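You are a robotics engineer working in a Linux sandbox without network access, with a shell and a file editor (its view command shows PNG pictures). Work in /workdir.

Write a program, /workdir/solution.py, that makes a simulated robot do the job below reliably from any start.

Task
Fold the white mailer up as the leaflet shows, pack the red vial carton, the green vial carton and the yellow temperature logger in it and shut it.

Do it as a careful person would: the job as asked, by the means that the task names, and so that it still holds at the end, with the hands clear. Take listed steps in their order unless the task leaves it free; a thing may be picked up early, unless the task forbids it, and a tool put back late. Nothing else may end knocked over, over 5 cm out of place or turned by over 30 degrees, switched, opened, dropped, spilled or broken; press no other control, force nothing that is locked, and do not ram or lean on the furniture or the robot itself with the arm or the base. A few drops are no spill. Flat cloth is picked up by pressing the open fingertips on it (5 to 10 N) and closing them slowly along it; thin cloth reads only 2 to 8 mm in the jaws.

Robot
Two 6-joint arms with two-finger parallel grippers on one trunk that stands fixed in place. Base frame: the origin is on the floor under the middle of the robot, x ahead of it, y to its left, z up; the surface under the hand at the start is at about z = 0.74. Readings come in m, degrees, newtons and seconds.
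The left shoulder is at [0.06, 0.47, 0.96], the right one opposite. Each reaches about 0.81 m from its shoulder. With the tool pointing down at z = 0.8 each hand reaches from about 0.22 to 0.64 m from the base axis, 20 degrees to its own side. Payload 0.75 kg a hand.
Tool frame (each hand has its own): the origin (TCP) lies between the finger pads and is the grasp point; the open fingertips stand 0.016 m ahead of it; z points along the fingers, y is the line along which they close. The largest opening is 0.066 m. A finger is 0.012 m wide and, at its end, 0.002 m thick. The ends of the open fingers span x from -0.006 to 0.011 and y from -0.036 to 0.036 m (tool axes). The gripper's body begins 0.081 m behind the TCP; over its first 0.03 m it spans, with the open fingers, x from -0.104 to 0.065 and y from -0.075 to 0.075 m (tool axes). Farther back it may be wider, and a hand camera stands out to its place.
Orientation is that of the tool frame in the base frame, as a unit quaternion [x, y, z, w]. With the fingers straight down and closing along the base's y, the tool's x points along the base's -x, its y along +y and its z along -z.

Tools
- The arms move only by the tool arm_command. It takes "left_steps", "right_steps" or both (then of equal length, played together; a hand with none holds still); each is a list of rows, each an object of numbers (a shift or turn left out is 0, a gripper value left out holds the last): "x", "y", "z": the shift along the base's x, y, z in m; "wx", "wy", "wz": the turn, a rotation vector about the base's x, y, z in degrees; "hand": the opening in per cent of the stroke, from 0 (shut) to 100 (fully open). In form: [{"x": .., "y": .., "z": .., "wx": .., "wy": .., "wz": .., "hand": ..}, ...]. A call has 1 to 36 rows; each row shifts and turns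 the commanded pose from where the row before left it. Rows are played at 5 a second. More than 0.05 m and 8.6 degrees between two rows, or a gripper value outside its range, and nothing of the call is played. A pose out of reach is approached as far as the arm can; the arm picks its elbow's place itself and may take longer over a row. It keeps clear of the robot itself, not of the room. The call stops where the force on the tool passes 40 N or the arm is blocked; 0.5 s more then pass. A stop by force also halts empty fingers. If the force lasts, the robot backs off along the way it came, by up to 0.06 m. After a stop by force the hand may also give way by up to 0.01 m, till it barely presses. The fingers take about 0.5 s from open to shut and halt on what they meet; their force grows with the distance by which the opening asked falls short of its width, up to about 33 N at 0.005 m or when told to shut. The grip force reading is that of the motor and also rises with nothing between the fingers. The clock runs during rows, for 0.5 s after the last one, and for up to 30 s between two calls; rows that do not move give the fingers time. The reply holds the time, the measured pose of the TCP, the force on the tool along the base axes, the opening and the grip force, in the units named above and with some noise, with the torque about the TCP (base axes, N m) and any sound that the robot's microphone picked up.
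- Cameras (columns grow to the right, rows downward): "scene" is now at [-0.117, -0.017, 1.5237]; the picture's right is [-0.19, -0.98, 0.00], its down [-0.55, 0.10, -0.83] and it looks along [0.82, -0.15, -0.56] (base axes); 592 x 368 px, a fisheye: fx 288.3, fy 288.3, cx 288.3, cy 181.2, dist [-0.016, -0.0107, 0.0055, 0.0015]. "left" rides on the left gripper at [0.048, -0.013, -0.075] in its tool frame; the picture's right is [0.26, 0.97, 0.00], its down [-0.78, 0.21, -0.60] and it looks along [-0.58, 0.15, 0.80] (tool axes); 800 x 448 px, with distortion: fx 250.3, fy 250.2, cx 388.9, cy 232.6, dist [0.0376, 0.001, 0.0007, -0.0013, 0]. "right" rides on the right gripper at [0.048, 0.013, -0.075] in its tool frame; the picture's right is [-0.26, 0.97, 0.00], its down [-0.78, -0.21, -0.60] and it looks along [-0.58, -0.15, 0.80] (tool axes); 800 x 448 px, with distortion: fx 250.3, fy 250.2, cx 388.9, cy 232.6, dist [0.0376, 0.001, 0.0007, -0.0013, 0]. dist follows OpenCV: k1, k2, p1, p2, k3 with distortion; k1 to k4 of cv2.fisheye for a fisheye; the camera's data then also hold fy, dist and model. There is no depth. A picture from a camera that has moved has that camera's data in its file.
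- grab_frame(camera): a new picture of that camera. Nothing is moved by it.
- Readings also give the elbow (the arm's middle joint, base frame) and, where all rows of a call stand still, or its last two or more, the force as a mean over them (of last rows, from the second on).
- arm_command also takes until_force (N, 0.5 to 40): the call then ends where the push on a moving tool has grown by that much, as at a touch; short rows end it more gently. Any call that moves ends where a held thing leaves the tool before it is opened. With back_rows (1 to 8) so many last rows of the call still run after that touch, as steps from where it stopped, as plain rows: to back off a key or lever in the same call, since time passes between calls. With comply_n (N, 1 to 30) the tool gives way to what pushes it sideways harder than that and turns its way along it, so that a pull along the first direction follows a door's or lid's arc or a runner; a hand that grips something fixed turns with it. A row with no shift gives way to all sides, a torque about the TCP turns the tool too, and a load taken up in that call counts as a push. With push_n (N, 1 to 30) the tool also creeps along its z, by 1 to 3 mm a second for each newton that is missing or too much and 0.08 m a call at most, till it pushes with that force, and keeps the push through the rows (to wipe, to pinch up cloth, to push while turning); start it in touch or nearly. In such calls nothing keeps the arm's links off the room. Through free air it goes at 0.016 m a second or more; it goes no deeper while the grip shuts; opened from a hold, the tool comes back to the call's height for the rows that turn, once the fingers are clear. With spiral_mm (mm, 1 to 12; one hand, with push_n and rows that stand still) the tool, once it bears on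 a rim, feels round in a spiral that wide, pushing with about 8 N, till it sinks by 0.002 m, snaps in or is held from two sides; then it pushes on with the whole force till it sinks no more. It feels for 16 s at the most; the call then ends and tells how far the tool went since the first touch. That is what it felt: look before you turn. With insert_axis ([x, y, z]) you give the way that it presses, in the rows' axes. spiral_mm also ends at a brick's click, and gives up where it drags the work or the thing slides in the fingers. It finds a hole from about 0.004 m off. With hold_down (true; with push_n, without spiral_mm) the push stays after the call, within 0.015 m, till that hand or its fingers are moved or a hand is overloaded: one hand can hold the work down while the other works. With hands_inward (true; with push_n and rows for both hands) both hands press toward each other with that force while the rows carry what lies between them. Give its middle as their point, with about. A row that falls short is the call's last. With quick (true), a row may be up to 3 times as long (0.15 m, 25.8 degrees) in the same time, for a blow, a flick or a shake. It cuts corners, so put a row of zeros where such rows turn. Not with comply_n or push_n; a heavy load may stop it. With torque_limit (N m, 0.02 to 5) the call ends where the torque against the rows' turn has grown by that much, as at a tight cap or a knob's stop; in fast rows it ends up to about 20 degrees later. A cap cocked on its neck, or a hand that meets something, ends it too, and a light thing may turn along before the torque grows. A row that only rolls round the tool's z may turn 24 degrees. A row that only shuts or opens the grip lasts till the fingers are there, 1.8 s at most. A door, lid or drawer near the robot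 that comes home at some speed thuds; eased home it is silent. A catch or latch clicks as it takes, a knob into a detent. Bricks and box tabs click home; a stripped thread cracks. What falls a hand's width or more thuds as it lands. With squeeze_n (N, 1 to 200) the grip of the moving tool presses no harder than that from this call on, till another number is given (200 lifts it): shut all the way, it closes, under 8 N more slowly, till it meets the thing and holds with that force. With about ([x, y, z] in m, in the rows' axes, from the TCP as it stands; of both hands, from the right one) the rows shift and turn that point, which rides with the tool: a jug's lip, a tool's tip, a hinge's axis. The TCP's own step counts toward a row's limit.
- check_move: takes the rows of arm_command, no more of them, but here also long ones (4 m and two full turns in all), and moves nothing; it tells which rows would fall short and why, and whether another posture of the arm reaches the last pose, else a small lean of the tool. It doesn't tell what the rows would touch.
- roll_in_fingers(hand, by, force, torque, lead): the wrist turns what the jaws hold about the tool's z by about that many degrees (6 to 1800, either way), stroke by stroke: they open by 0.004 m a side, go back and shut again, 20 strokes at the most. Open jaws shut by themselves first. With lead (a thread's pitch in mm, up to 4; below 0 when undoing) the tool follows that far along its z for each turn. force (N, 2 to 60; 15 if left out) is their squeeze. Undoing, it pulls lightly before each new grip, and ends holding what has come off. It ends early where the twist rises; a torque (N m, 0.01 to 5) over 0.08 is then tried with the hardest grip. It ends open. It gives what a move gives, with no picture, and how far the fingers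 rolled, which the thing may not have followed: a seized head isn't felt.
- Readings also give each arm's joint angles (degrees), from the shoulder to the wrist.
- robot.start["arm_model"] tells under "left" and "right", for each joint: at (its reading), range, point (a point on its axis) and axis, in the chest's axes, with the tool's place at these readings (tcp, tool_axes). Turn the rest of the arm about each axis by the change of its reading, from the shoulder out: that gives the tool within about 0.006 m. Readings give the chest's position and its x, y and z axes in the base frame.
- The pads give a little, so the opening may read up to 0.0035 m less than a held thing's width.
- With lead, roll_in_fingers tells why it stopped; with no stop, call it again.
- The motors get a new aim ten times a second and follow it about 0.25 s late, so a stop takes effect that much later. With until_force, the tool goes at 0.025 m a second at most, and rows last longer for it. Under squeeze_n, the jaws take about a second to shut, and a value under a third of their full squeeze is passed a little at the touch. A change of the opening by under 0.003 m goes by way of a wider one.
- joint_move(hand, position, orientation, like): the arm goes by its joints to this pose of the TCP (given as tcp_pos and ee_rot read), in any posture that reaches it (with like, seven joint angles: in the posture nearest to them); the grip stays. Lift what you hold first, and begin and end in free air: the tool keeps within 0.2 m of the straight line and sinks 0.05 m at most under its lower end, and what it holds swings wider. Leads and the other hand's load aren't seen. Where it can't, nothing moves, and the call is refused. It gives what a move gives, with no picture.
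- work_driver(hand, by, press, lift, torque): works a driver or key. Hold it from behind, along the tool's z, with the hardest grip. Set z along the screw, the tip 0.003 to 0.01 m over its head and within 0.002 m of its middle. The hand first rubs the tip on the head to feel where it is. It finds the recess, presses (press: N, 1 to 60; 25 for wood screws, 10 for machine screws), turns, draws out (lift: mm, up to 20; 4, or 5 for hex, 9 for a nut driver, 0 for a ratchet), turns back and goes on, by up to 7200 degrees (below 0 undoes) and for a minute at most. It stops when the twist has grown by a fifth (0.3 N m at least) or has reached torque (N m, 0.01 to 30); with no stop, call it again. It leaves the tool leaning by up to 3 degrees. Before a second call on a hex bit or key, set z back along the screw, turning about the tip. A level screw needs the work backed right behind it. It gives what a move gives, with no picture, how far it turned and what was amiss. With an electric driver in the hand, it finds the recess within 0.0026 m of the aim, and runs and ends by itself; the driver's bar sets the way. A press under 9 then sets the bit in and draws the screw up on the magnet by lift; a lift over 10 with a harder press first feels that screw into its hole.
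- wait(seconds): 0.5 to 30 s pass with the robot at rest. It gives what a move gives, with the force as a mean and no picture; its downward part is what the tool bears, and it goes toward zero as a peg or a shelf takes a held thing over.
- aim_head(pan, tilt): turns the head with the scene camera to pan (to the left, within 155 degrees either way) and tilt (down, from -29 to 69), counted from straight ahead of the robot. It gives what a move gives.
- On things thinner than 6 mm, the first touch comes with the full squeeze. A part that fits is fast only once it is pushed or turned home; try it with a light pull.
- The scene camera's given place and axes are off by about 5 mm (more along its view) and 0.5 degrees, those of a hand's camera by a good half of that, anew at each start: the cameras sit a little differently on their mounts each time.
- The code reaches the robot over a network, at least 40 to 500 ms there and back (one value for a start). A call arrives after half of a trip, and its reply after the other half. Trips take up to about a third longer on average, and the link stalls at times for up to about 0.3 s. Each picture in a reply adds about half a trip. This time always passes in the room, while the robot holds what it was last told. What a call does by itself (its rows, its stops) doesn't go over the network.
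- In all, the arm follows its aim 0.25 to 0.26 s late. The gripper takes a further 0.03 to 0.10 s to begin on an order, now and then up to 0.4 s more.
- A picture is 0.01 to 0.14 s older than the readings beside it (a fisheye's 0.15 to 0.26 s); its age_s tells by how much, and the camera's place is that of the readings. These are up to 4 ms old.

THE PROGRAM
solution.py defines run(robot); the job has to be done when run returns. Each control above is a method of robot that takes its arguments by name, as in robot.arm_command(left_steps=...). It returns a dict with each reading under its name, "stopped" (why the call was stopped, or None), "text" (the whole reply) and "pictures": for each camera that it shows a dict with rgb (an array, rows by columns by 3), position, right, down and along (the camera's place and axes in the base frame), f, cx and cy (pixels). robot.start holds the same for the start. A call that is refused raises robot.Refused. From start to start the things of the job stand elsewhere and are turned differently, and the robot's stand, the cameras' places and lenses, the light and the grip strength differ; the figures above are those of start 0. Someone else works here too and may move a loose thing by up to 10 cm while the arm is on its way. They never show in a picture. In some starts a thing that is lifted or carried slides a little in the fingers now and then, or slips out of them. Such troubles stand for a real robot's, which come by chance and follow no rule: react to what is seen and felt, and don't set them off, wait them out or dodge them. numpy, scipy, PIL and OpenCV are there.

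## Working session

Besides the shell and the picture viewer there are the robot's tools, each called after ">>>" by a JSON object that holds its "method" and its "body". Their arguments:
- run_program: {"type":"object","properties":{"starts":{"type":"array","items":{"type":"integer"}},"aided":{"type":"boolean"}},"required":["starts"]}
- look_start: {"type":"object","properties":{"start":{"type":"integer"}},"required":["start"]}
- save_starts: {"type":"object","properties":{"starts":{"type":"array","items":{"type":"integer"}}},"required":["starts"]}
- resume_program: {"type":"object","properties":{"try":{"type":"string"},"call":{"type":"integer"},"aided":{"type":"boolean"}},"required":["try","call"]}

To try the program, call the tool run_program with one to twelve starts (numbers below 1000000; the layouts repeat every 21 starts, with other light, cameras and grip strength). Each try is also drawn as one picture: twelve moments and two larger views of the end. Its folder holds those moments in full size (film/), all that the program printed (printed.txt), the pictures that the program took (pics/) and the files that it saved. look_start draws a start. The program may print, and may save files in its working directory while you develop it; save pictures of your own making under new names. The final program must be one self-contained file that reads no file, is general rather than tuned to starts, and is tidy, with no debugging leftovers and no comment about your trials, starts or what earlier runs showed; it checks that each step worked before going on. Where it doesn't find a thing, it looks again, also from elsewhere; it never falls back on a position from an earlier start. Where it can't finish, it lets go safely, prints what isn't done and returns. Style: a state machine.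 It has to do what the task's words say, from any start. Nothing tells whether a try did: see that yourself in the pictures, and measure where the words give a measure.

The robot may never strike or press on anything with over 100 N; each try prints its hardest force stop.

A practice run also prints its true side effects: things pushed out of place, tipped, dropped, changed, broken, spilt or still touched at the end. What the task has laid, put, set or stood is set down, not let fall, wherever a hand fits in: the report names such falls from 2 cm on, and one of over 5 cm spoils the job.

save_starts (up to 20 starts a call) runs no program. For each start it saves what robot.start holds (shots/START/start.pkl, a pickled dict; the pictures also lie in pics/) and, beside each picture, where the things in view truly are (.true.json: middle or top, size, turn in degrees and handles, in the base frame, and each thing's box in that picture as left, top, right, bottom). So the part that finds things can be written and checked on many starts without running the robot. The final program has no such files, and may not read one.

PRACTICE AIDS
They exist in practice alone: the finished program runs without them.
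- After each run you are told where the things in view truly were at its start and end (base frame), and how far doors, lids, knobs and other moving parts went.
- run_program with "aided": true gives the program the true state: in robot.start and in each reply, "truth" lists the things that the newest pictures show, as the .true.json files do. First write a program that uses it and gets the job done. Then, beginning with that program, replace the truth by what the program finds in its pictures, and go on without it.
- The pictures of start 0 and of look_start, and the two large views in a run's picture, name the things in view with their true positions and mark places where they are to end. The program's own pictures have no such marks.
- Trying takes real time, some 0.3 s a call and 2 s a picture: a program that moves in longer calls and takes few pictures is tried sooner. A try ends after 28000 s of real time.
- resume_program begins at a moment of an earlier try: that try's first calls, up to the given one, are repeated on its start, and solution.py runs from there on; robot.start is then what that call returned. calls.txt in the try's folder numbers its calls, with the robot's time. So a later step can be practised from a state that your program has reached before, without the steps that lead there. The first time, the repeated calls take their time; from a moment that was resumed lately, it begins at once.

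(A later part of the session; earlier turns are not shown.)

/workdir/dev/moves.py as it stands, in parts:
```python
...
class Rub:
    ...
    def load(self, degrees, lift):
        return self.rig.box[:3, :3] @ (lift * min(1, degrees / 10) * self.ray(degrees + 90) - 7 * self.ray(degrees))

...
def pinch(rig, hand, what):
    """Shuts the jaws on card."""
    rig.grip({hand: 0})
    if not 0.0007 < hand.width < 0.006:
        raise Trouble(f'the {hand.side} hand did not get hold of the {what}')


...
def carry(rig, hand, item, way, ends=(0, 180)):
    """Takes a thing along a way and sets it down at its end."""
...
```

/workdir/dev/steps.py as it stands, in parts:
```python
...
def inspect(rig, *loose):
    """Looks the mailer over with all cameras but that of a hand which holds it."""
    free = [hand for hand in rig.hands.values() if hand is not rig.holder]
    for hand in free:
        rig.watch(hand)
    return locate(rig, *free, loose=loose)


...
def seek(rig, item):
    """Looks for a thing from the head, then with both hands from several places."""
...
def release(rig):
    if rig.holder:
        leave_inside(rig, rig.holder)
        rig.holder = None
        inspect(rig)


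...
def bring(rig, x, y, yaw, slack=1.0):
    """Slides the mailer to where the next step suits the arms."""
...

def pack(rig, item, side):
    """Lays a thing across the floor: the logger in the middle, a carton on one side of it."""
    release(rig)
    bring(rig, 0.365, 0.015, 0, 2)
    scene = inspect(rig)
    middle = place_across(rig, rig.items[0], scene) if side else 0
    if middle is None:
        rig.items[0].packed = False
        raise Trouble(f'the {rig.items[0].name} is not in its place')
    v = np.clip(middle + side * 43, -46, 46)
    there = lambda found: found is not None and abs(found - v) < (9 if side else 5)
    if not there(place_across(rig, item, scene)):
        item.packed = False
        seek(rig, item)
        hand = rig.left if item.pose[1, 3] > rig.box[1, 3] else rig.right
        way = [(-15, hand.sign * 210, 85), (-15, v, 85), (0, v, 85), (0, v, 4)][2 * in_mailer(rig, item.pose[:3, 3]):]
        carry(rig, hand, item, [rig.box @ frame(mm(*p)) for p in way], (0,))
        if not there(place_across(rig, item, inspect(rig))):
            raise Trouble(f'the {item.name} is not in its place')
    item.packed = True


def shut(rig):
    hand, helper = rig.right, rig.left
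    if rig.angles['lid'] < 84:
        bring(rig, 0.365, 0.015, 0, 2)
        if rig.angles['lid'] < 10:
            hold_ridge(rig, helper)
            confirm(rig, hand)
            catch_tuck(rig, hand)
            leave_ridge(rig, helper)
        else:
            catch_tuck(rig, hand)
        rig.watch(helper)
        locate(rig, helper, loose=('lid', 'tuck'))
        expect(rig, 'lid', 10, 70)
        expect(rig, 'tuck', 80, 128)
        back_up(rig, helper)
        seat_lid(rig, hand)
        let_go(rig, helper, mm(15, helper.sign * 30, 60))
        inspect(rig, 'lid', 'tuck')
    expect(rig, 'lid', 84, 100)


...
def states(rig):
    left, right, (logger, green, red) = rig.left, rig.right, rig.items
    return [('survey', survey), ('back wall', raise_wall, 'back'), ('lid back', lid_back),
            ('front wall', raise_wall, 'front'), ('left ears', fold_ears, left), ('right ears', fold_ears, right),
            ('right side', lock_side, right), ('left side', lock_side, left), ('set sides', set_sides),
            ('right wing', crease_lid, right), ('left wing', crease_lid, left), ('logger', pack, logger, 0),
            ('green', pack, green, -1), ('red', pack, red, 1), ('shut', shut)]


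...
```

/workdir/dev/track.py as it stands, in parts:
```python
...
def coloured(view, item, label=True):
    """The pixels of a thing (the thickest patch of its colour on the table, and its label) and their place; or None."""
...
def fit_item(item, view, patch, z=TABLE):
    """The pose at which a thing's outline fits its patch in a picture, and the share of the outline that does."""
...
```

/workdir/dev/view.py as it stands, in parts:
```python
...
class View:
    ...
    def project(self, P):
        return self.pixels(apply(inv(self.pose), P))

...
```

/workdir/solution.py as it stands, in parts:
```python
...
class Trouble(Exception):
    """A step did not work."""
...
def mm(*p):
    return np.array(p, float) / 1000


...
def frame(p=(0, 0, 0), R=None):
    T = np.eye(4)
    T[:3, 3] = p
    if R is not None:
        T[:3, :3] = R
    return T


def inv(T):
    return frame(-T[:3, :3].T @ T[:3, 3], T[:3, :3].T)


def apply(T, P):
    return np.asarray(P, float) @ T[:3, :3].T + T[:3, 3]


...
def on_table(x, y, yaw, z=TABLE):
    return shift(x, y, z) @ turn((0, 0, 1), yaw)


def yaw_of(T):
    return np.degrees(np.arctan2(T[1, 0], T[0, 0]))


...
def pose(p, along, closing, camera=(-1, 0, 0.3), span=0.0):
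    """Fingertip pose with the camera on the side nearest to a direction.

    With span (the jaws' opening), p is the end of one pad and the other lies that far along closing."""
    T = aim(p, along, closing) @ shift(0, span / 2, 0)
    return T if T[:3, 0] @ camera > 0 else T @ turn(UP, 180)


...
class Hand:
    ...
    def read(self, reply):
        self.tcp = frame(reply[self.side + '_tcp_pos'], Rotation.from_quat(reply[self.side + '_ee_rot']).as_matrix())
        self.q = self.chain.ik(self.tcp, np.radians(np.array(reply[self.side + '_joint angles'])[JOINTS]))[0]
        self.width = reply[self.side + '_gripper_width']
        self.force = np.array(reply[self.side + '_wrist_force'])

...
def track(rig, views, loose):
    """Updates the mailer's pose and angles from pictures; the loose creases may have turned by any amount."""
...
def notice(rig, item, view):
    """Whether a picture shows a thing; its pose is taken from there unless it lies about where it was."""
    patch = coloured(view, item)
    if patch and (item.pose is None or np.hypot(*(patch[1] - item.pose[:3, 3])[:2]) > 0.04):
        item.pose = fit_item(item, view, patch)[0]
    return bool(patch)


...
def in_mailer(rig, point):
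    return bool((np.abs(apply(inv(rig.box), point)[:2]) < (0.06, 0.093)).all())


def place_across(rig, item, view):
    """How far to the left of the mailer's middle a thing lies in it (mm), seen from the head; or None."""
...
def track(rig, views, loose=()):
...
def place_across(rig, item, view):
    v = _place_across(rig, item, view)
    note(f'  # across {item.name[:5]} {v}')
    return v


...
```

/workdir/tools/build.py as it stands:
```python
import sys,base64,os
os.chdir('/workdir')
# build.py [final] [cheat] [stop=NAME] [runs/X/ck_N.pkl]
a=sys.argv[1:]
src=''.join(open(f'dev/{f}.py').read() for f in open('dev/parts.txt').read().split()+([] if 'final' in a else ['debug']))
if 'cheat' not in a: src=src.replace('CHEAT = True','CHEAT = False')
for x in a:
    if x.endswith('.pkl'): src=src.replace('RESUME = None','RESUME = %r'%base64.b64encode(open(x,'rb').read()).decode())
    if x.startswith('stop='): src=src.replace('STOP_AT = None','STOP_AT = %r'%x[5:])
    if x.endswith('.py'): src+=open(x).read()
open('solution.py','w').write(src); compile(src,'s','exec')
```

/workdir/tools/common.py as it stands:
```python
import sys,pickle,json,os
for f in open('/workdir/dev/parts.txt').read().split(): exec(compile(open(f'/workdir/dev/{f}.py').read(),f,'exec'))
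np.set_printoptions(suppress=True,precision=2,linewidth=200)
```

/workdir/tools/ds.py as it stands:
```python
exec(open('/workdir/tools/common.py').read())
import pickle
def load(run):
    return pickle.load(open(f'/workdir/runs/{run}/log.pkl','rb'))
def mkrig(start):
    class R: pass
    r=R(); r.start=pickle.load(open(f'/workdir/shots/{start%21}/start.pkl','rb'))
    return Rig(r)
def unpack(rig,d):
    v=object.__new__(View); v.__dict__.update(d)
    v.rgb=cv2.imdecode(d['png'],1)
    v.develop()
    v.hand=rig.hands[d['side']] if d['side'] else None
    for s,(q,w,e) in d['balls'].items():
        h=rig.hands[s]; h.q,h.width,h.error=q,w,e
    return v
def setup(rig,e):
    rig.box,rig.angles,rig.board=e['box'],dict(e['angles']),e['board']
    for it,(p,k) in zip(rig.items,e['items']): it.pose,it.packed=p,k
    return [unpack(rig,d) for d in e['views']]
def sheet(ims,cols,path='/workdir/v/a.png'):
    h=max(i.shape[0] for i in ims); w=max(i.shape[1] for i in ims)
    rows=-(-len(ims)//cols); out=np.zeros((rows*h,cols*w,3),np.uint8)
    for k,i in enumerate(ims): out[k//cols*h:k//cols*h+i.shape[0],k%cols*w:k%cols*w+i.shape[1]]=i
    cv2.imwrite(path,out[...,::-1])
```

```bash
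cd /workdir && cat > tools/ed.py <<'E'
def sub(path, pairs):
    s=open(path).read()
    for a,b in pairs:
        assert s.count(a)==1,(path,a,s.count(a))
        s=s.replace(a,b)
    open(path,'w').write(s)
def between(path,a,b,new):
    s=open(path).read(); i=s.index(a); j=s.index(b,i) if b else len(s)
    open(path,'w').write(s[:i]+new+s[j:])
E
python3 - <<'E'
exec(open('tools/ed.py').read())
sub('dev/moves.py',[("0.0007 < hand.width","0.001 < hand.width")])
between('dev/steps.py','def pack(','def shut(','''def pack(rig, count):
    """Lays the first so many things across the floor: the logger in the middle, a carton on each side of it."""
    release(rig)
    bring(rig, 0.365, 0.015, 0, 2)
    scene, middle = inspect(rig), 0
    for item, side in list(zip(rig.items, (0, -1, 1)))[:count]:
        low, high = sorted((middle + side * 30, side * 64)) if side else (-13, 13) if item.packed else (-5, 5)
        found = place_across(rig, item, scene)
        if found is None or not low < found < high:
            item.packed, v = False, np.clip(middle + side * 43, -46, 46)
            notice(rig, item, scene)
            seek(rig, item)
            hand = rig.left if item.pose[1, 3] > rig.box[1, 3] else rig.right
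            way = [(-15, hand.sign * 210, 85), (-15, v, 85), (0, v, 85), (0, v, 4)][2 * in_mailer(rig, item.pose[:3, 3]):]
            carry(rig, hand, item, [rig.box @ frame(mm(*p)) for p in way], (0,))
            scene = inspect(rig)
            found = place_across(rig, item, scene)
            if found is None or not low < found < high:
                raise Trouble(f'the {item.name} is not in its place')
        item.packed, middle = True, middle if side else found


''')
sub('dev/steps.py',[("    left, right, (logger, green, red) = rig.left, rig.right, rig.items","    left, right = rig.left, rig.right"),
("('logger', pack, logger, 0),\n            ('green', pack, green, -1), ('red', pack, red, 1),","('logger', pack, 1),\n            ('green carton', pack, 2), ('red carton', pack, 3),")])
E
python3 tools/build.py && cat > tools/lint.py <<'E'
import ast,builtins,sys
src=open('/workdir/solution.py').read(); t=ast.parse(src)
defs=set(dir(builtins)); uses={}
for n in ast.walk(t):
    if isinstance(n,(ast.FunctionDef,ast.ClassDef)): defs.add(n.name)
    elif isinstance(n,ast.Name):
        if isinstance(n.ctx,ast.Store): defs.add(n.id)
        else: uses[n.id]=n.lineno
    elif isinstance(n,ast.arg): defs.add(n.arg)
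    elif isinstance(n,ast.alias): defs.add((n.asname or n.name).split('.')[0])
    elif isinstance(n,ast.ExceptHandler) and n.name: defs.add(n.name)
    elif isinstance(n,ast.Attribute): uses.setdefault('.'+n.attr,n.lineno)
print('undefined',{k:v for k,v in uses.items() if k not in defs and k[0]!='.'})
print('unused',[n.name for n in ast.walk(t) if isinstance(n,ast.FunctionDef) and n.name not in uses and '.'+n.name not in uses and n.name[0]!='_'])
print('long',[i+1 for i,l in enumerate(src.split('\n')) if len(l)>120][:60] if 'dev only' not in src else '')
E
python3 tools/lint.py; cat > /tmp/a.py <<'E'
exec(open('/workdir/tools/ds.py').read())
D=load('082_start1'); rig=mkrig(1)
for i in (42,44,46,48):
    e=D['log'][i]; vs=setup(rig,e); track(rig,vs,())
    print([place_across(rig,it,vs[0]) for it in rig.items],[apply(inv(e['true'][0]),e['truth'][it.name]['centre'])[1]*1e3 for it in rig.items])
# wide search
import time
for i,d in ((5,(0.07,0.06,20)),(25,(-0.05,0.08,-25)),(46,(0.06,-0.07,15))):
    e=D['log'][i]; vs=setup(rig,e); rig.box=rig.box@on_table(d[0],d[1],d[2],0); t=time.time(); q=track(rig,vs,())
    d=inv(e['true'][0])@rig.box; print(q,time.time()-t,d[:2,3]*1e3,yaw_of(d),{n:round(rig.angles[n]-a) for n,a in e['true'][1].items() if abs(rig.angles[n]-a)>5})
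E
python3 /tmp/a.py
```

```text
undefined {}
unused ['park', 'persistent_id', 'reducer_override', 'persistent_load']
long 
[None, None, None] [np.float64(-427.1966094568466), np.float64(225.48764079047834), np.float64(351.91086120721343)]
[np.float64(-0.2498690547211406), None, None] [np.float64(1.2647397855471247), np.float64(225.48764079047834), np.float64(351.91086120721343)]
[np.float64(7.032444657455241), np.float64(-36.686581161123215), None] [np.float64(9.263829093556552), np.float64(-35.82157870860062), np.float64(351.91086120721343)]
[np.float64(9.497205487244399), np.float64(-36.97825599040735), None] [np.float64(11.768980824498506), np.float64(-36.35890879636999), np.float64(266.9451477091737)]
0.9536082474226805 4.499892711639404 [ 1.43 -2.41] 0.01198823128234903 {}
0.9341692789968652 4.633077144622803 [ 1.89 -2.63] 0.018882981842822825 {'right back ear': -6}
0.9240837696335078 5.419644117355347 [ 2.62 -3.17] -0.12425847733510507 {'left top': -13, 'left front ear': 24, 'left back ear': 31, 'right inner': 8, 'right front ear': -11}
```

>>> {"method": "run_program", "body": {"starts": [0,2,3,4,5,8], "aided": true}}

```text
start 0: the program ran to its end; ended at 875 s after 640 calls; force stops 0; side effects: none; picture: runs/083_start0/film.png
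truly, at the start (base frame, m): white mailer middle [0.323, -0.028, 0.741], turned -106.0 degrees; red vial carton middle [0.319, 0.277, 0.756], turned -115.0 degrees; white mailer inside top [0.327, -0.029, 0.743], turned -106.0 degrees; green vial carton middle [0.436, 0.258, 0.756], turned -93.0 degrees; yellow temperature logger middle [0.35, -0.436, 0.749], turned -130.0 degrees; white mailer left wall top middle [0.367, 0.126, 0.741], turned to 0.0 degrees (shut 90.0, open 0.0); white mailer left outer wall middle [0.358, 0.092, 0.741], turned to -0.0 degrees (shut 90.0, open 0.0); white mailer left front ear middle [0.274, 0.105, 0.741], turned to -0.0 degrees (shut 90.0, open 0.0); white mailer left inner wall middle [0.377, 0.159, 0.741], turned to 0.0 degrees (shut 90.0, open 0.0); white mailer right back ear middle [0.372, -0.16, 0.741], turned to 0.0 degrees (shut 90.0, open 0.0); white mailer right outer wall middle [0.288, -0.148, 0.741], turned to -0.0 degrees (shut 90.0, open 0.0); white mailer right wall top middle [0.278, -0.181, 0.741], turned to 0.0 degrees (shut 90.0, open 0.0); white mailer left back ear middle [0.435, 0.058, 0.741], turned to 0.0 degrees (shut 90.0, open 0.0); white mailer right inner wall middle [0.269, -0.214, 0.741], turned to 0.0 degrees (shut 90.0, open 0.0); white mailer back wall middle [0.405, -0.051, 0.741], turned to -0.0 degrees (shut 90.0, open 0.0); white mailer front wall middle [0.241, -0.004, 0.741], turned to 0.0 degrees (shut 90.0, open 0.0)
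truly, at the end (base frame, m): white mailer middle [0.36, 0.023, 0.741], turned -89.0 degrees; red vial carton middle [0.311, 0.384, 0.756], turned -179.0 degrees; white mailer inside top [0.364, 0.023, 0.743], turned -89.0 degrees; green vial carton middle [0.521, 0.317, 0.756], turned -179.0 degrees; yellow temperature logger middle [0.323, -0.455, 0.749], turned -180.0 degrees; white mailer left wall top middle [0.359, 0.114, 0.805], turned to 84.1 degrees (shut 90.0, open 0.0); white mailer left lid wing middle [0.439, 0.106, 0.857], turned to 90.4 degrees (shut 90.0, open 0.0); white mailer right lid wing middle [0.44, -0.058, 0.857], turned to 89.8 degrees (shut 90.0, open 0.0); white mailer right wall top middle [0.361, -0.067, 0.805], turned to 86.1 degrees (shut 90.0, open 0.0); white mailer left outer wall middle [0.359, 0.117, 0.773], turned to 89.6 degrees (shut 90.0, open 0.0); white mailer right outer wall middle [0.361, -0.07, 0.773], turned to 89.6 degrees (shut 90.0, open 0.0); white mailer left inner wall middle [0.359, 0.11, 0.774], turned to 95.2 degrees (shut 90.0, open 0.0); white mailer left front ear middle [0.329, 0.113, 0.771], turned to 89.5 degrees (shut 90.0, open 0.0); white mailer left back ear middle [0.39, 0.114, 0.772], turned to 89.5 degrees (shut 90.0, open 0.0); white mailer right back ear middle [0.392, -0.066, 0.772], turned to 89.5 degrees (shut 90.0, open 0.0); white mailer right inner wall middle [0.361, -0.063, 0.774], turned to 93.2 degrees (shut 90.0, open 0.0)
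truly, parts that move: white mailer left wall top turns from 90 (shut) to 0 (open) degrees: 0 at the start, -0.1 to 98.3 on the way, 84.1 at the end; white mailer left outer wall turns from 90 (shut) to 0 (open) degrees: -0 at the start, -0.1 to 90.4 on the way, 89.6 at the end; white mailer left front ear turns from 90 (shut) to 0 (open) degrees: -0 at the start, -77.7 to 172 on the way, 89.5 at the end; white mailer left inner wall turns from 90 (shut) to 0 (open) degrees: 0 at the start, -0.1 to 110.8 on the way, 95.2 at the end; white mailer right back ear turns from 90 (shut) to 0 (open) degrees: 0 at the start, -74.4 to 172 on the way, 89.5 at the end; white mailer right outer wall turns from 90 (shut) to 0 (open) degrees: -0 at the start, -3.3 to 90.4 on the way, 89.6 at the end; white mailer right wall top turns from 90 (shut) to 0 (open) degrees: 0 at the start, -0.2 to 97.5 on the way, 86.1 at the end; white mailer left back ear turns from 90 (shut) to 0 (open) degrees: 0 at the start, -74.4 to 172 on the way, 89.5 at the end
back wall: the green vial carton is not held properly
@65 logger: the right hand cannot reach the yellow temperature logger
@602 logger: the right hand cannot reach the yellow temperature logger
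@614 logger: the right hand cannot reach the yellow temperature logger
@622 logger: the right hand cannot reach the yellow temperature logger
@630 logger: the right hand cannot reach the yellow temperature logger
not done: logger, green carton, red carton, shut
END logger 640 Ltop=84 Louter=90 Lfe=90 Linner=95 Rbe=90 Router=90 Rtop=86 Lbe=90 Rinner=93 back=88 front=91 Rfe=90 Rwing=90 lid=-47 Lwing=90 tuck=60 cpu 54

start 2: the program ran to its end; ended at 922 s after 628 calls; force stops 4, the hardest at 40 N; side effects: none; picture: runs/083_start2/film.png
truly, at the start (base frame, m): white mailer middle [0.325, -0.025, 0.741], turned -123.0 degrees; red vial carton middle [0.332, 0.299, 0.756], turned -112.0 degrees; white mailer inside top [0.328, -0.027, 0.743], turned -123.0 degrees; green vial carton middle [0.528, 0.233, 0.756], turned -91.0 degrees; yellow temperature logger middle [0.394, -0.39, 0.749], turned -57.0 degrees; white mailer left front ear middle [0.316, 0.116, 0.741], turned to -0.0 degrees (shut 90.0, open 0.0); white mailer left outer wall middle [0.393, 0.08, 0.741], turned to -0.0 degrees (shut 90.0, open 0.0); white mailer left wall top middle [0.412, 0.109, 0.741], turned to 0.0 degrees (shut 90.0, open 0.0); white mailer left inner wall middle [0.43, 0.138, 0.741], turned to 0.0 degrees (shut 90.0, open 0.0); white mailer right back ear middle [0.334, -0.166, 0.741], turned to 0.0 degrees (shut 90.0, open 0.0); white mailer back wall middle [0.397, -0.072, 0.741], turned to -0.0 degrees (shut 90.0, open 0.0); white mailer front wall middle [0.253, 0.021, 0.741], turned to 0.0 degrees (shut 90.0, open 0.0); white mailer right outer wall middle [0.257, -0.13, 0.741], turned to -0.0 degrees (shut 90.0, open 0.0); white mailer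 right wall top middle [0.238, -0.159, 0.741], turned to 0.0 degrees (shut 90.0, open 0.0); white mailer right lid wing middle [0.41, -0.206, 0.741], turned to 0.0 degrees (shut 90.0, open 0.0); white mailer left back ear middle [0.457, 0.025, 0.741], turned to 0.0 degrees (shut 90.0, open 0.0)
truly, at the end (base frame, m): white mailer middle [0.392, -0.043, 0.741], turned -91.0 degrees; red vial carton middle [0.313, 0.382, 0.756], turned -179.0 degrees; white mailer inside top [0.396, -0.043, 0.743], turned -91.0 degrees; green vial carton middle [0.521, 0.32, 0.756], turned -180.0 degrees; yellow temperature logger middle [0.417, -0.459, 0.749], turned 1.0 degrees; white mailer right wall top middle [0.39, -0.133, 0.805], turned to 79.9 degrees (shut 90.0, open 0.0); white mailer right inner wall middle [0.39, -0.129, 0.775], turned to 99.4 degrees (shut 90.0, open 0.0); white mailer right outer wall middle [0.39, -0.137, 0.773], turned to 89.6 degrees (shut 90.0, open 0.0); white mailer right front ear middle [0.36, -0.133, 0.772], turned to 89.5 degrees (shut 90.0, open 0.0); white mailer right back ear middle [0.421, -0.134, 0.772], turned to 89.5 degrees (shut 90.0, open 0.0); white mailer left inner wall middle [0.393, 0.071, 0.821], turned to 22.2 degrees (shut 90.0, open 0.0); white mailer right lid wing middle [0.483, -0.15, 0.842], turned to 0.9 degrees (shut 90.0, open 0.0); white mailer lid middle [0.484, -0.044, 0.841], turned to -44.3 degrees (shut 90.0, open 0.0); white mailer front wall middle [0.337, -0.042, 0.773], turned to 89.6 degrees (shut 90.0, open 0.0); white mailer back wall middle [0.446, -0.044, 0.773], turned to 88.9 degrees (shut 90.0, open 0.0); white mailer left lid wing middle [0.485, 0.061, 0.843], turned to 4.8 degrees (shut 90.0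, open 0.0)
truly, parts that move: white mailer left front ear turns from 90 (shut) to 0 (open) degrees: -0 at the start, -78.2 to 172 on the way, 89.4 at the end; white mailer left outer wall turns from 90 (shut) to 0 (open) degrees: -0 at the start, -0.1 to 90.4 on the way, 65.7 at the end; white mailer left wall top turns from 90 (shut) to 0 (open) degrees: 0 at the start, -0.2 to 99.1 on the way, 55.7 at the end; white mailer left inner wall turns from 90 (shut) to 0 (open) degrees: 0 at the start, -0.1 to 45.4 on the way, 22.2 at the end; white mailer right back ear turns from 90 (shut) to 0 (open) degrees: 0 at the start, -75.2 to 172 on the way, 89.5 at the end; white mailer back wall turns from 90 (shut) to 0 (open) degrees: -0 at the start, -0 to 162 on the way, 88.9 at the end; white mailer front wall turns from 90 (shut) to 0 (open) degrees: 0 at the start, 0 to 163.1 on the way, 89.6 at the end; white mailer right outer wall turns from 90 (shut) to 0 (open) degrees: -0 at the start, -1.7 to 90.3 on the way, 89.6 at the end
left side: it found no way there; nothing moved
@496 left side: the arm was stopped (stopped in row 7 (left hand): the force on the tool passed its limit at 40 N (the readings are from after the stop); the commanded pose is now the measured one)
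@527 left side: the arm was stopped (stopped in row 7 (left hand): the force on the tool passed its limit at 40 N (the readings are from after the stop); the commanded pose is now the measured one)
@558 left side: the arm was stopped (stopped in row 7 (left hand): the force on the tool passed its limit at 40 N (the readings are from after the stop); the commanded pose is now the measured one)
@589 left side: the arm was stopped (stopped in row 7 (left hand): the force on the tool passed its limit at 40 N (the readings are from after the stop); the commanded pose is now the measured one)
not done: left side, set sides, right wing, left wing, logger, green carton, red carton, shut
END left side 628 Lfe=89 Louter=66 Ltop=56 Linner=22 Rbe=90 back=89 front=90 Router=90 Rtop=80 Rwing=1 Lbe=90 lid=-44 Rinner=99 tuck=-1 Lwing=5 Rfe=90 cpu 48

start 3: the program ran to its end; ended at 177 s after 148 calls; force stops 0; side effects: yellow temperature logger was let fall 3 cm into its place; picture: runs/083_start3/film.png
truly, at the start (base frame, m): white mailer middle [0.262, 0.038, 0.741], turned -75.0 degrees; red vial carton middle [0.341, 0.275, 0.756], turned -66.0 degrees; white mailer inside top [0.266, 0.039, 0.743], turned -75.0 degrees; green vial carton middle [0.426, 0.287, 0.756], turned -53.0 degrees; yellow temperature logger middle [0.354, -0.345, 0.749], turned -96.0 degrees; white mailer left lid wing middle [0.4, 0.182, 0.741], turned to 0.0 degrees (shut 90.0, open 0.0); white mailer right outer wall middle [0.293, -0.083, 0.741], turned to -0.0 degrees (shut 90.0, open 0.0); white mailer left back ear middle [0.315, 0.169, 0.741], turned to 0.0 degrees (shut 90.0, open 0.0); white mailer right wall top middle [0.302, -0.117, 0.741], turned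 to 0.0 degrees (shut 90.0, open 0.0); white mailer right front ear middle [0.209, -0.093, 0.741], turned to -0.0 degrees (shut 90.0, open 0.0); white mailer right inner wall middle [0.31, -0.15, 0.741], turned to 0.0 degrees (shut 90.0, open 0.0); white mailer right back ear middle [0.372, -0.051, 0.741], turned to 0.0 degrees (shut 90.0, open 0.0); white mailer left inner wall middle [0.213, 0.226, 0.741], turned to 0.0 degrees (shut 90.0, open 0.0); white mailer left wall top middle [0.222, 0.193, 0.741], turned to 0.0 degrees (shut 90.0, open 0.0); white mailer left outer wall middle [0.231, 0.159, 0.741], turned to -0.0 degrees (shut 90.0, open 0.0); white mailer front wall middle [0.179, 0.017, 0.741], turned to 0.0 degrees (shut 90.0, open 0.0)
truly, at the end (base frame, m): white mailer middle [0.327, -0.043, 0.742], turned -99.0 degrees; red vial carton middle [0.341, 0.275, 0.756], turned -66.0 degrees; white mailer inside top [0.331, -0.043, 0.743], turned -99.0 degrees; green vial carton middle [0.426, 0.287, 0.756], turned -53.0 degrees; yellow temperature logger middle [0.342, -0.361, 0.749], turned -73.0 degrees; white mailer left inner wall middle [0.357, 0.149, 0.742], turned to 0.0 degrees (shut 90.0, open 0.0); white mailer left wall top middle [0.352, 0.115, 0.742], turned to 0.0 degrees (shut 90.0, open 0.0); white mailer right inner wall middle [0.297, -0.234, 0.742], turned to -0.0 degrees (shut 90.0, open 0.0); white mailer left outer wall middle [0.346, 0.081, 0.742], turned to 0.0 degrees (shut 90.0, open 0.0); white mailer left front ear middle [0.261, 0.083, 0.742], turned to 0.0 degrees (shut 90.0, open 0.0); white mailer right wall top middle [0.303, -0.201, 0.742], turned to 0.0 degrees (shut 90.0, open 0.0); white mailer left back ear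 middle [0.428, 0.057, 0.742], turned to 0.0 degrees (shut 90.0, open 0.0); white mailer right back ear middle [0.393, -0.168, 0.742], turned to 0.0 degrees (shut 90.0, open 0.0); white mailer right outer wall middle [0.308, -0.166, 0.742], turned to 0.0 degrees (shut 90.0, open 0.0); white mailer right lid wing middle [0.479, -0.172, 0.742], turned to 0.1 degrees (shut 90.0, open 0.0); white mailer right front ear middle [0.227, -0.142, 0.742], turned to 0.0 degrees (shut 90.0, open 0.0)
truly, parts that move: white mailer left lid wing turns from 90 (shut) to 0 (open) degrees: 0 at the start, 0 to 0 on the way, 0 at the end; white mailer right outer wall turns from 90 (shut) to 0 (open) degrees: -0 at the start, -0 to -0 on the way, 0 at the end; white mailer left back ear turns from 90 (shut) to 0 (open) degrees: 0 at the start, 0 to 0 on the way, 0 at the end; white mailer right wall top turns from 90 (shut) to 0 (open) degrees: 0 at the start, 0 to 0 on the way, 0 at the end; white mailer right front ear turns from 90 (shut) to 0 (open) degrees: -0 at the start, -0 to -0 on the way, 0 at the end; white mailer right inner wall turns from 90 (shut) to 0 (open) degrees: 0 at the start, 0 to 0 on the way, -0 at the end; white mailer right back ear turns from 90 (shut) to 0 (open) degrees: 0 at the start, 0 to 0 on the way, 0 at the end; white mailer left inner wall turns from 90 (shut) to 0 (open) degrees: 0 at the start, 0 to 0 on the way, 0 at the end
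back wall: the yellow temperature logger is not seen clearly
@52 back wall: the yellow temperature logger is not seen clearly
@74 back wall: the arm was stopped (stopped in row 9 (right hand): the held thing left the tool; the commanded pose is now the measured one)
@98 back wall: the yellow temperature logger is not seen clearly
@121 back wall: the yellow temperature logger is not seen clearly
not done: back wall, lid back, front wall, left ears, right ears, right side, left side, set sides, right wing, left wing, logger, green carton, red carton, shut
END back wall 148 Lwing=0 Router=0 Lbe=0 Rtop=0 Rfe=0 Rinner=-0 Rbe=0 Linner=0 Ltop=0 Louter=0 front=0 lid=-0 back=0 tuck=-0 Rwing=0 Lfe=0 cpu 32

start 4: the program ran to its end; ended at 180 s after 185 calls; force stops 0; side effects: none; picture: runs/083_start4/film.png
truly, at the start (base frame, m): white mailer middle [0.333, -0.034, 0.741], turned -121.0 degrees; red vial carton middle [0.332, 0.261, 0.756], turned -115.0 degrees; white mailer inside top [0.336, -0.036, 0.743], turned -121.0 degrees; green vial carton middle [0.44, 0.279, 0.756], turned -54.0 degrees; yellow temperature logger middle [0.31, -0.356, 0.749], turned -87.0 degrees; white mailer left inner wall middle [0.432, 0.133, 0.741], turned to 0.0 degrees (shut 90.0, open 0.0); white mailer left wall top middle [0.415, 0.103, 0.741], turned to 0.0 degrees (shut 90.0, open 0.0); white mailer left front ear middle [0.319, 0.107, 0.741], turned to -0.0 degrees (shut 90.0, open 0.0); white mailer left outer wall middle [0.397, 0.073, 0.741], turned to -0.0 degrees (shut 90.0, open 0.0); white mailer right back ear middle [0.347, -0.175, 0.741], turned to 0.0 degrees (shut 90.0, open 0.0); white mailer right outer wall middle [0.269, -0.141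, 0.741], turned to -0.0 degrees (shut 90.0, open 0.0); white mailer back wall middle [0.407, -0.078, 0.741], turned to -0.0 degrees (shut 90.0, open 0.0); white mailer right wall top middle [0.251, -0.171, 0.741], turned to 0.0 degrees (shut 90.0, open 0.0); white mailer right inner wall middle [0.234, -0.201, 0.741], turned to 0.0 degrees (shut 90.0, open 0.0); white mailer right lid wing middle [0.425, -0.211, 0.741], turned to 0.0 degrees (shut 90.0, open 0.0); white mailer left back ear middle [0.463, 0.021, 0.741], turned to 0.0 degrees (shut 90.0, open 0.0)
truly, at the end (base frame, m): white mailer middle [0.333, -0.041, 0.742], turned -103.0 degrees; red vial carton middle [0.332, 0.261, 0.756], turned -115.0 degrees; white mailer inside top [0.337, -0.042, 0.743], turned -103.0 degrees; green vial carton middle [0.44, 0.279, 0.756], turned -54.0 degrees; yellow temperature logger middle [0.31, -0.356, 0.749], turned -87.0 degrees; white mailer left inner wall middle [0.378, 0.147, 0.742], turned to -0.1 degrees (shut 90.0, open 0.0); white mailer left wall top middle [0.37, 0.114, 0.742], turned to -0.1 degrees (shut 90.0, open 0.0); white mailer right inner wall middle [0.289, -0.23, 0.742], turned to -0.0 degrees (shut 90.0, open 0.0); white mailer left front ear middle [0.278, 0.089, 0.742], turned to 0.1 degrees (shut 90.0, open 0.0); white mailer left outer wall middle [0.362, 0.08, 0.742], turned to 0.1 degrees (shut 90.0, open 0.0); white mailer right wall top middle [0.296, -0.197, 0.742], turned to -0.1 degrees (shut 90.0, open 0.0); white mailer right outer wall middle [0.304, -0.163, 0.742], turned to 0.0 degrees (shut 90.0, open 0.0); white mailer right back ear middle [0.389, -0.172, 0.742], turned to 0.2 degrees (shut 90.0, open 0.0); white mailer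 left back ear middle [0.441, 0.05, 0.742], turned to 0.4 degrees (shut 90.0, open 0.0); white mailer right lid wing middle [0.474, -0.183, 0.742], turned to 0.1 degrees (shut 90.0, open 0.0); white mailer right front ear middle [0.225, -0.133, 0.742], turned to 0.0 degrees (shut 90.0, open 0.0)
truly, parts that move: white mailer left inner wall turns from 90 (shut) to 0 (open) degrees: 0 at the start, -0.1 to 0 on the way, -0.1 at the end; white mailer left wall top turns from 90 (shut) to 0 (open) degrees: 0 at the start, -0.1 to 0 on the way, -0.1 at the end; white mailer left front ear turns from 90 (shut) to 0 (open) degrees: -0 at the start, -0 to 0.1 on the way, 0.1 at the end; white mailer left outer wall turns from 90 (shut) to 0 (open) degrees: -0 at the start, -0 to 0.4 on the way, 0.1 at the end; white mailer right back ear turns from 90 (shut) to 0 (open) degrees: 0 at the start, 0 to 0.2 on the way, 0.2 at the end; white mailer right outer wall turns from 90 (shut) to 0 (open) degrees: -0 at the start, -0 to 0.2 on the way, 0 at the end; white mailer back wall turns from 90 (shut) to 0 (open) degrees: -0 at the start, -0 to 0.1 on the way, -0 at the end; white mailer right wall top turns from 90 (shut) to 0 (open) degrees: 0 at the start, -0.1 to 0 on the way, -0.1 at the end
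back wall: the yellow temperature logger is not seen clearly
@92 back wall: the yellow temperature logger is not seen clearly
@114 back wall: the yellow temperature logger is not seen clearly
@136 back wall: the yellow temperature logger is not seen clearly
@158 back wall: the yellow temperature logger is not seen clearly
not done: back wall, lid back, front wall, left ears, right ears, right side, left side, set sides, right wing, left wing, logger, green carton, red carton, shut
END back wall 185 Linner=-0 Ltop=-0 Lfe=0 Louter=0 Rbe=0 Router=0 back=-0 Rtop=-0 Rinner=-0 Rwing=0 Lbe=0 front=0 lid=0 Lwing=0 tuck=-0 Rfe=0 cpu 33

start 5: the program ran to its end; ended at 908 s after 590 calls; force stops 6, the hardest at 40 N; side effects: none; picture: runs/083_start5/film.png
truly, at the start (base frame, m): white mailer middle [0.332, -0.025, 0.741], turned -112.0 degrees; red vial carton middle [0.313, 0.259, 0.756], turned -118.0 degrees; white mailer inside top [0.336, -0.027, 0.743], turned -112.0 degrees; green vial carton middle [0.524, 0.234, 0.756], turned -89.0 degrees; yellow temperature logger middle [0.484, -0.469, 0.749], turned -127.0 degrees; white mailer left front ear middle [0.296, 0.111, 0.741], turned to -0.0 degrees (shut 90.0, open 0.0); white mailer left outer wall middle [0.379, 0.091, 0.741], turned to -0.0 degrees (shut 90.0, open 0.0); white mailer left wall top middle [0.391, 0.123, 0.741], turned to 0.0 degrees (shut 90.0, open 0.0); white mailer left inner wall middle [0.404, 0.155, 0.741], turned to 0.0 degrees (shut 90.0, open 0.0); white mailer front wall middle [0.253, 0.006, 0.741], turned to 0.0 degrees (shut 90.0, open 0.0); white mailer left back ear middle [0.453, 0.049, 0.741], turned to 0.0 degrees (shut 90.0, open 0.0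); white mailer back wall middle [0.412, -0.057, 0.741], turned to -0.0 degrees (shut 90.0, open 0.0); white mailer right outer wall middle [0.286, -0.142, 0.741], turned to -0.0 degrees (shut 90.0, open 0.0); white mailer right front ear middle [0.212, -0.1, 0.741], turned to -0.0 degrees (shut 90.0, open 0.0); white mailer right wall top middle [0.273, -0.174, 0.741], turned to 0.0 degrees (shut 90.0, open 0.0); white mailer right inner wall middle [0.261, -0.206, 0.741], turned to 0.0 degrees (shut 90.0, open 0.0)
truly, at the end (base frame, m): white mailer middle [0.382, -0.042, 0.741], turned -91.0 degrees; red vial carton middle [0.317, 0.374, 0.756], turned 180.0 degrees; white mailer inside top [0.386, -0.042, 0.743], turned -91.0 degrees; green vial carton middle [0.526, 0.319, 0.756], turned -180.0 degrees; yellow temperature logger middle [0.484, -0.469, 0.749], turned -127.0 degrees; white mailer right lid wing middle [0.473, -0.149, 0.84], turned to 1.1 degrees (shut 90.0, open 0.0); white mailer right wall top middle [0.38, -0.132, 0.805], turned to 80.0 degrees (shut 90.0, open 0.0); white mailer right outer wall middle [0.379, -0.135, 0.773], turned to 89.6 degrees (shut 90.0, open 0.0); white mailer right back ear middle [0.41, -0.132, 0.772], turned to 89.5 degrees (shut 90.0, open 0.0); white mailer right inner wall middle [0.38, -0.128, 0.775], turned to 99.2 degrees (shut 90.0, open 0.0); white mailer right front ear middle [0.349, -0.131, 0.772], turned to 89.5 degrees (shut 90.0, open 0.0); white mailer left lid wing middle [0.477, 0.061, 0.841], turned to 4.9 degrees (shut 90.0, open 0.0); white mailer left wall top middle [0.384, 0.049, 0.805], turned to 80.2 degrees (shut 90.0, open 0.0); white mailer left outer wall middle [0.384, 0.052, 0.773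], turned to 89.6 degrees (shut 90.0, open 0.0); white mailer left back ear middle [0.415, 0.048, 0.772], turned to 89.5 degrees (shut 90.0, open 0.0); white mailer left front ear middle [0.353, 0.049, 0.772], turned to 89.5 degrees (shut 90.0, open 0.0)
truly, parts that move: white mailer left front ear turns from 90 (shut) to 0 (open) degrees: -0 at the start, -78.5 to 172 on the way, 89.5 at the end; white mailer left outer wall turns from 90 (shut) to 0 (open) degrees: -0 at the start, -0.1 to 90.2 on the way, 89.6 at the end; white mailer left wall top turns from 90 (shut) to 0 (open) degrees: 0 at the start, -0.1 to 98.3 on the way, 80.2 at the end; white mailer left inner wall turns from 90 (shut) to 0 (open) degrees: 0 at the start, -0.1 to 110.3 on the way, 99 at the end; white mailer front wall turns from 90 (shut) to 0 (open) degrees: 0 at the start, 0 to 163.2 on the way, 88.8 at the end; white mailer left back ear turns from 90 (shut) to 0 (open) degrees: 0 at the start, -76.5 to 172 on the way, 89.5 at the end; white mailer back wall turns from 90 (shut) to 0 (open) degrees: -0 at the start, -0 to 162.3 on the way, 89.1 at the end; white mailer right outer wall turns from 90 (shut) to 0 (open) degrees: -0 at the start, -1.8 to 90.5 on the way, 89.6 at the end
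back wall: the arm was stopped (stopped in row 2 (left hand): the force on the tool passed its limit at 40 N (the readings are from after the stop); the commanded pose is now the measured one)
@111 set sides: the left arm did not arrive (stopped (left hand): the force on the tool passed its limit at 40 N (the readings are from after the stop); the commanded pose is now the measured one)
@537 set sides: the left arm did not arrive (stopped (left hand): the force on the tool passed its limit at 40 N (the readings are from after the stop); the commanded pose is now the measured one)
@549 set sides: the left arm did not arrive (stopped (left hand): the force on the tool passed its limit at 40 N (the readings are from after the stop); the commanded pose is now the measured one)
@561 set sides: the left arm did not arrive (stopped (left hand): the force on the tool passed its limit at 40 N (the readings are from after the stop); the commanded pose is now the measured one)
@573 set sides: the left arm did not arrive (stopped (left hand): the force on the tool passed its limit at 40 N (the readings are from after the stop); the commanded pose is now the measured one)
not done: set sides, right wing, left wing, logger, green carton, red carton, shut
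END set sides 590 Lfe=90 Louter=90 Ltop=80 Linner=99 front=89 Lbe=90 back=89 Router=90 Rfe=90 Rtop=80 Rinner=99 Rbe=90 Rwing=1 Lwing=5 lid=-47 tuck=-1 cpu 44

start 8: the program ran to its end; ended at 195 s after 165 calls; force stops 0; side effects: none; picture: runs/083_start8/film.png
truly, at the start (base frame, m): white mailer middle [0.324, 0.034, 0.741], turned -76.0 degrees; red vial carton middle [0.407, 0.284, 0.756], turned -74.0 degrees; white mailer inside top [0.328, 0.035, 0.743], turned -76.0 degrees; green vial carton middle [0.471, 0.29, 0.756], turned -72.0 degrees; yellow temperature logger middle [0.463, -0.311, 0.749], turned -69.0 degrees; white mailer right outer wall middle [0.354, -0.087, 0.741], turned to -0.0 degrees (shut 90.0, open 0.0); white mailer right wall top middle [0.363, -0.121, 0.741], turned to 0.0 degrees (shut 90.0, open 0.0); white mailer right front ear middle [0.27, -0.097, 0.741], turned to -0.0 degrees (shut 90.0, open 0.0); white mailer right inner wall middle [0.371, -0.154, 0.741], turned to 0.0 degrees (shut 90.0, open 0.0); white mailer right back ear middle [0.433, -0.056, 0.741], turned to 0.0 degrees (shut 90.0, open 0.0); white mailer front wall middle [0.241, 0.013, 0.741], turned to 0.0 degrees (shut 90.0, open 0.0); white mailer back wall middle [0.407, 0.055, 0.741], turned to -0.0 degrees (shut 90.0, open 0.0); white mailer right lid wing middle [0.514, -0.027, 0.741], turned to 0.0 degrees (shut 90.0, open 0.0); white mailer lid middle [0.488, 0.075, 0.741], turned to -0.0 degrees (shut 90.0, open 0.0); white mailer left back ear middle [0.378, 0.165, 0.741], turned to 0.0 degrees (shut 90.0, open 0.0); white mailer left inner wall middle [0.277, 0.222, 0.741], turned to 0.0 degrees (shut 90.0, open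 0.0)
truly, at the end (base frame, m): white mailer middle [0.324, -0.034, 0.742], turned -96.0 degrees; red vial carton middle [0.407, 0.284, 0.756], turned -74.0 degrees; white mailer inside top [0.328, -0.034, 0.743], turned -96.0 degrees; green vial carton middle [0.471, 0.29, 0.756], turned -72.0 degrees; yellow temperature logger middle [0.463, -0.311, 0.749], turned -69.0 degrees; white mailer left inner wall middle [0.344, 0.16, 0.742], turned to -0.0 degrees (shut 90.0, open 0.0); white mailer left wall top middle [0.34, 0.125, 0.742], turned to 0.0 degrees (shut 90.0, open 0.0); white mailer left outer wall middle [0.337, 0.091, 0.742], turned to 0.0 degrees (shut 90.0, open 0.0); white mailer right lid wing middle [0.481, -0.156, 0.742], turned to 0.1 degrees (shut 90.0, open 0.0); white mailer left front ear middle [0.252, 0.088, 0.742], turned to 0.0 degrees (shut 90.0, open 0.0); white mailer right back ear middle [0.395, -0.155, 0.742], turned to 0.0 degrees (shut 90.0, open 0.0); white mailer right inner wall middle [0.303, -0.227, 0.742], turned to -0.0 degrees (shut 90.0, open 0.0); white mailer left back ear middle [0.419, 0.071, 0.742], turned to 0.1 degrees (shut 90.0, open 0.0); white mailer right wall top middle [0.307, -0.192, 0.742], turned to 0.0 degrees (shut 90.0, open 0.0); white mailer right outer wall middle [0.311, -0.158, 0.742], turned to 0.0 degrees (shut 90.0, open 0.0); white mailer left lid wing middle [0.503, 0.053, 0.742], turned to 0.0 degrees (shut 90.0, open 0.0)
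truly, parts that move: white mailer right outer wall turns from 90 (shut) to 0 (open) degrees: -0 at the start, -0 to 0.1 on the way, 0 at the end; white mailer right wall top turns from 90 (shut) to 0 (open) degrees: 0 at the start, 0 to 0 on the way, 0 at the end; white mailer right front ear turns from 90 (shut) to 0 (open) degrees: -0 at the start, -0 to -0 on the way, 0 at the end; white mailer right inner wall turns from 90 (shut) to 0 (open) degrees: 0 at the start, 0 to 0 on the way, -0 at the end; white mailer right back ear turns from 90 (shut) to 0 (open) degrees: 0 at the start, 0 to 0 on the way, 0 at the end; white mailer front wall turns from 90 (shut) to 0 (open) degrees: 0 at the start, 0 to 0.2 on the way, 0.2 at the end; white mailer back wall turns from 90 (shut) to 0 (open) degrees: -0 at the start, -0 to -0 on the way, 0 at the end; white mailer right lid wing turns from 90 (shut) to 0 (open) degrees: 0 at the start, 0 to 0.1 on the way, 0.1 at the end
back wall: the yellow temperature logger is not seen clearly
@72 back wall: the yellow temperature logger is not seen clearly
@94 back wall: the yellow temperature logger is not seen clearly
@116 back wall: the yellow temperature logger is not seen clearly
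@138 back wall: the yellow temperature logger is not seen clearly
not done: back wall, lid back, front wall, left ears, right ears, right side, left side, set sides, right wing, left wing, logger, green carton, red carton, shut
END back wall 165 Router=0 Rtop=0 Rfe=0 Rinner=-0 Rbe=0 front=0 back=0 Rwing=0 lid=-0 Lbe=0 Linner=-0 Ltop=0 Louter=0 Lwing=0 Lfe=0 tuck=-0 cpu 32
```

```bash
cd /workdir
cat > tools/tv.py <<'E'
# tv.py RUN:i[,i] ...  draws item entries with fit
exec(open('/workdir/tools/ds.py').read())
ims=[]
for a in sys.argv[1:]:
    run,ii=a.split(':'); D=load(run); rig=mkrig(int(run.split('start')[1]))
    for i in map(int,ii.split(',')):
        e=D['log'][i]; vs=setup(rig,e); it=[k for k in rig.items if k.name==e['item']][0]; v=vs[0]
        p=coloured(v,it); im=v.rgb.copy()
        if p:
            f=fit_item(it,v,p); t=e['truth'][it.name]; d=inv(on_table(*t['centre'][:2],t['yaw']))@f[0]
            print(run,i,round(f[1],2),d[:2,3]*1e3,round((yaw_of(d)+90)%180-90))
            im[p[0][:,1].astype(int),p[0][:,0].astype(int),2]=255
            C=np.stack(np.meshgrid((-0.5, 0.5), (-0.5, 0.5), (0, 1)), -1).reshape(-1, 3) * it.size
            cv2.polylines(im,[cv2.convexHull(np.int32(v.project(apply(f[0],C))*16))],True,(0,255,255),1,cv2.LINE_AA,4)
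        ims.append(im[:360,200:600])
sheet(ims,4)
E
grep -h "item" runs/083_start3/trace.txt | grep "#" | head -14;  grep -h "item" runs/083_start{4,8}/trace.txt | grep "#" | awk 'NR%10==1'; grep -h "item\|calibrate 6" runs/083_start{0,2,5}/trace.txt | grep "#"
```

```text
  #2 item yello sure=False moved 1 ERR -6,4,4
  #3 item yello sure=False moved 0 ERR -6,5,4
  #4 item yello sure=False moved 0 ERR -6,4,4
  #5 item yello sure=False moved 0 ERR -7,4,4
  #7 item yello sure=False moved 0 ERR -6,5,4
  #8 item yello sure=False moved 0 ERR -6,5,4
  #9 item yello sure=False moved 0 ERR -6,4,4
  #10 item yello sure=False moved 0 ERR -6,5,4
  #12 item yello sure=False moved 6 ERR -2,9,1
  #13 item yello sure=False moved 6 ERR -6,5,4
  #14 item yello sure=True moved 6 ERR -3,9,0
  #16 item yello sure=False moved 20 ERR -3,8,3
  #17 item yello sure=False moved 5 ERR 2,10,2
  #18 item yello sure=False moved 1 ERR 3,11,2
  #6 item yello sure=False moved 3 ERR 1,-2,1
  #18 item yello sure=False moved 0 ERR 0,-3,1
  #4 item yello sure=False moved 1 ERR 6,2,-1
  #16 item yello sure=False moved 3 ERR 9,-0,0
  # calibrate 6 misfit 0.41
  #2 item yello sure=True moved 6 ERR 5,1,-1
  #4 item green sure=True moved 2 ERR 4,7,-1
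  #6 item green sure=True moved 2 ERR 4,5,-0
  #8 item red v sure=True moved 1 ERR 0,8,-1
  #52 item yello sure=True moved 2 ERR 3,7,-0
  # calibrate 6 misfit 0.47
  #6 item yello sure=True moved 3 ERR 3,1,-1
  #8 item green sure=True moved 4 ERR 3,4,-0
  #10 item red v sure=True moved 5 ERR -0,5,-1
  # calibrate 6 misfit 0.52
  #6 item green sure=True moved 4 ERR 4,5,0
  #8 item red v sure=True moved 4 ERR -1,6,0
  #10 item red v sure=True moved 2 ERR -1,6,0
```

```bash
cd /workdir && python3 tools/tv.py 083_start3:2,14,16 083_start4:6 083_start8:4 083_start0:2,4,52; grep -n -A22 "#4 item" runs/083_start0/trace.txt | cut -c1-170
```

```text
083_start3 2 0.54 [-2.5   9.03] 1
083_start3 14 0.71 [-2.52  9.44] 0
083_start3 16 0.67 [ 1.64 11.18] 2
083_start4 6 0.62 [ 0.74 -1.61] 1
083_start8 4 0.58 [ 9.08 -0.54] 1
083_start0 2 0.71 [4.7  1.09] -1
083_start0 4 1.0 [4.14 6.6 ] -1
083_start0 52 0.71 [3.38 6.88] 0
56:  #4 item green sure=True moved 2 ERR 4,7,-1
57-62 carry/pick_up L 43,315,43 off -1,-1,-0 F 2,-1,4 w51.9 [green 489,230,16,-99,0]
58-63 pick_up/settle L 43,316,42 off -1,-0,-1 F -10,2,2 w51.9 [green 523,212,16,-100,0]
59-64 carry/pick_up L 45,310,18 off 0,0,-1 F -7,4,4 w51.9
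60-65 pick_up/grip L 48,308,18 off 3,-2,-1 F -2,0,3 w0.0
61-!! the green vial carton is not held properly
62-== back wall @65 t83
63-66 recover/back_off
64-67 recover/back_off
65-68 back_off/grip
66-69 recover/back_off L 43,327,86 off -1,2,-3 F -1,-0,-8 w14.0
67-70 recover/back_off L 44,328,116 off -0,3,-2 F 0,0,-6 w14.0
68-71 watch/travel L -65,283,181 off -110,-42,62 F 8,-1,-6 w14.0 R 63,-283,185 off -0,-0,-1 F -3,0,-3 w66.0
69-72 travel/grip L -65,283,181 off -0,-0,1 F 7,-1,-6 w66.1 R 64,-283,185 off 0,-1,-1 F -1,-0,-2 w66.0
70-  #5 q0.96 box 329,-39,-13 moved -0,-0,0 front=1 back=0 lid=-1 tuck=1 Lfe=1 Lbe=1 Louter=1 Ltop=1 Linner=-3 Lwing=1 Rfe=1 Rbe=1 Router=1 Rtop=0 Rinner=-1 Rwing=0 ERR 2
71-76 travel/grip
72-77 pick_up/travel L 137,302,81 off 202,19,-100 F -14,6,0 w52.0
73-  #6 item green sure=True moved 2 ERR 4,5,-0
74-79 carry/pick_up L 138,289,41 off -1,-0,-3 F 2,-0,4 w52.0
75-80 pick_up/settle L 136,290,40 off -2,0,-4 F -3,2,-4 w52.0
76-81 carry/pick_up L 137,284,16 off -1,0,-3 F -12,6,4 w52.0 R 64,-283,185 off 0,-1,-0 F 3,-1,-1 w66.0
77-82 pick_up/settle L 139,284,16 off 1,0,-3 F 4,-1,-4 w52.0
78-83 pick_up/grip L 140,283,16 off 1,-0,-3 F 3,-2,0 w30.9
```

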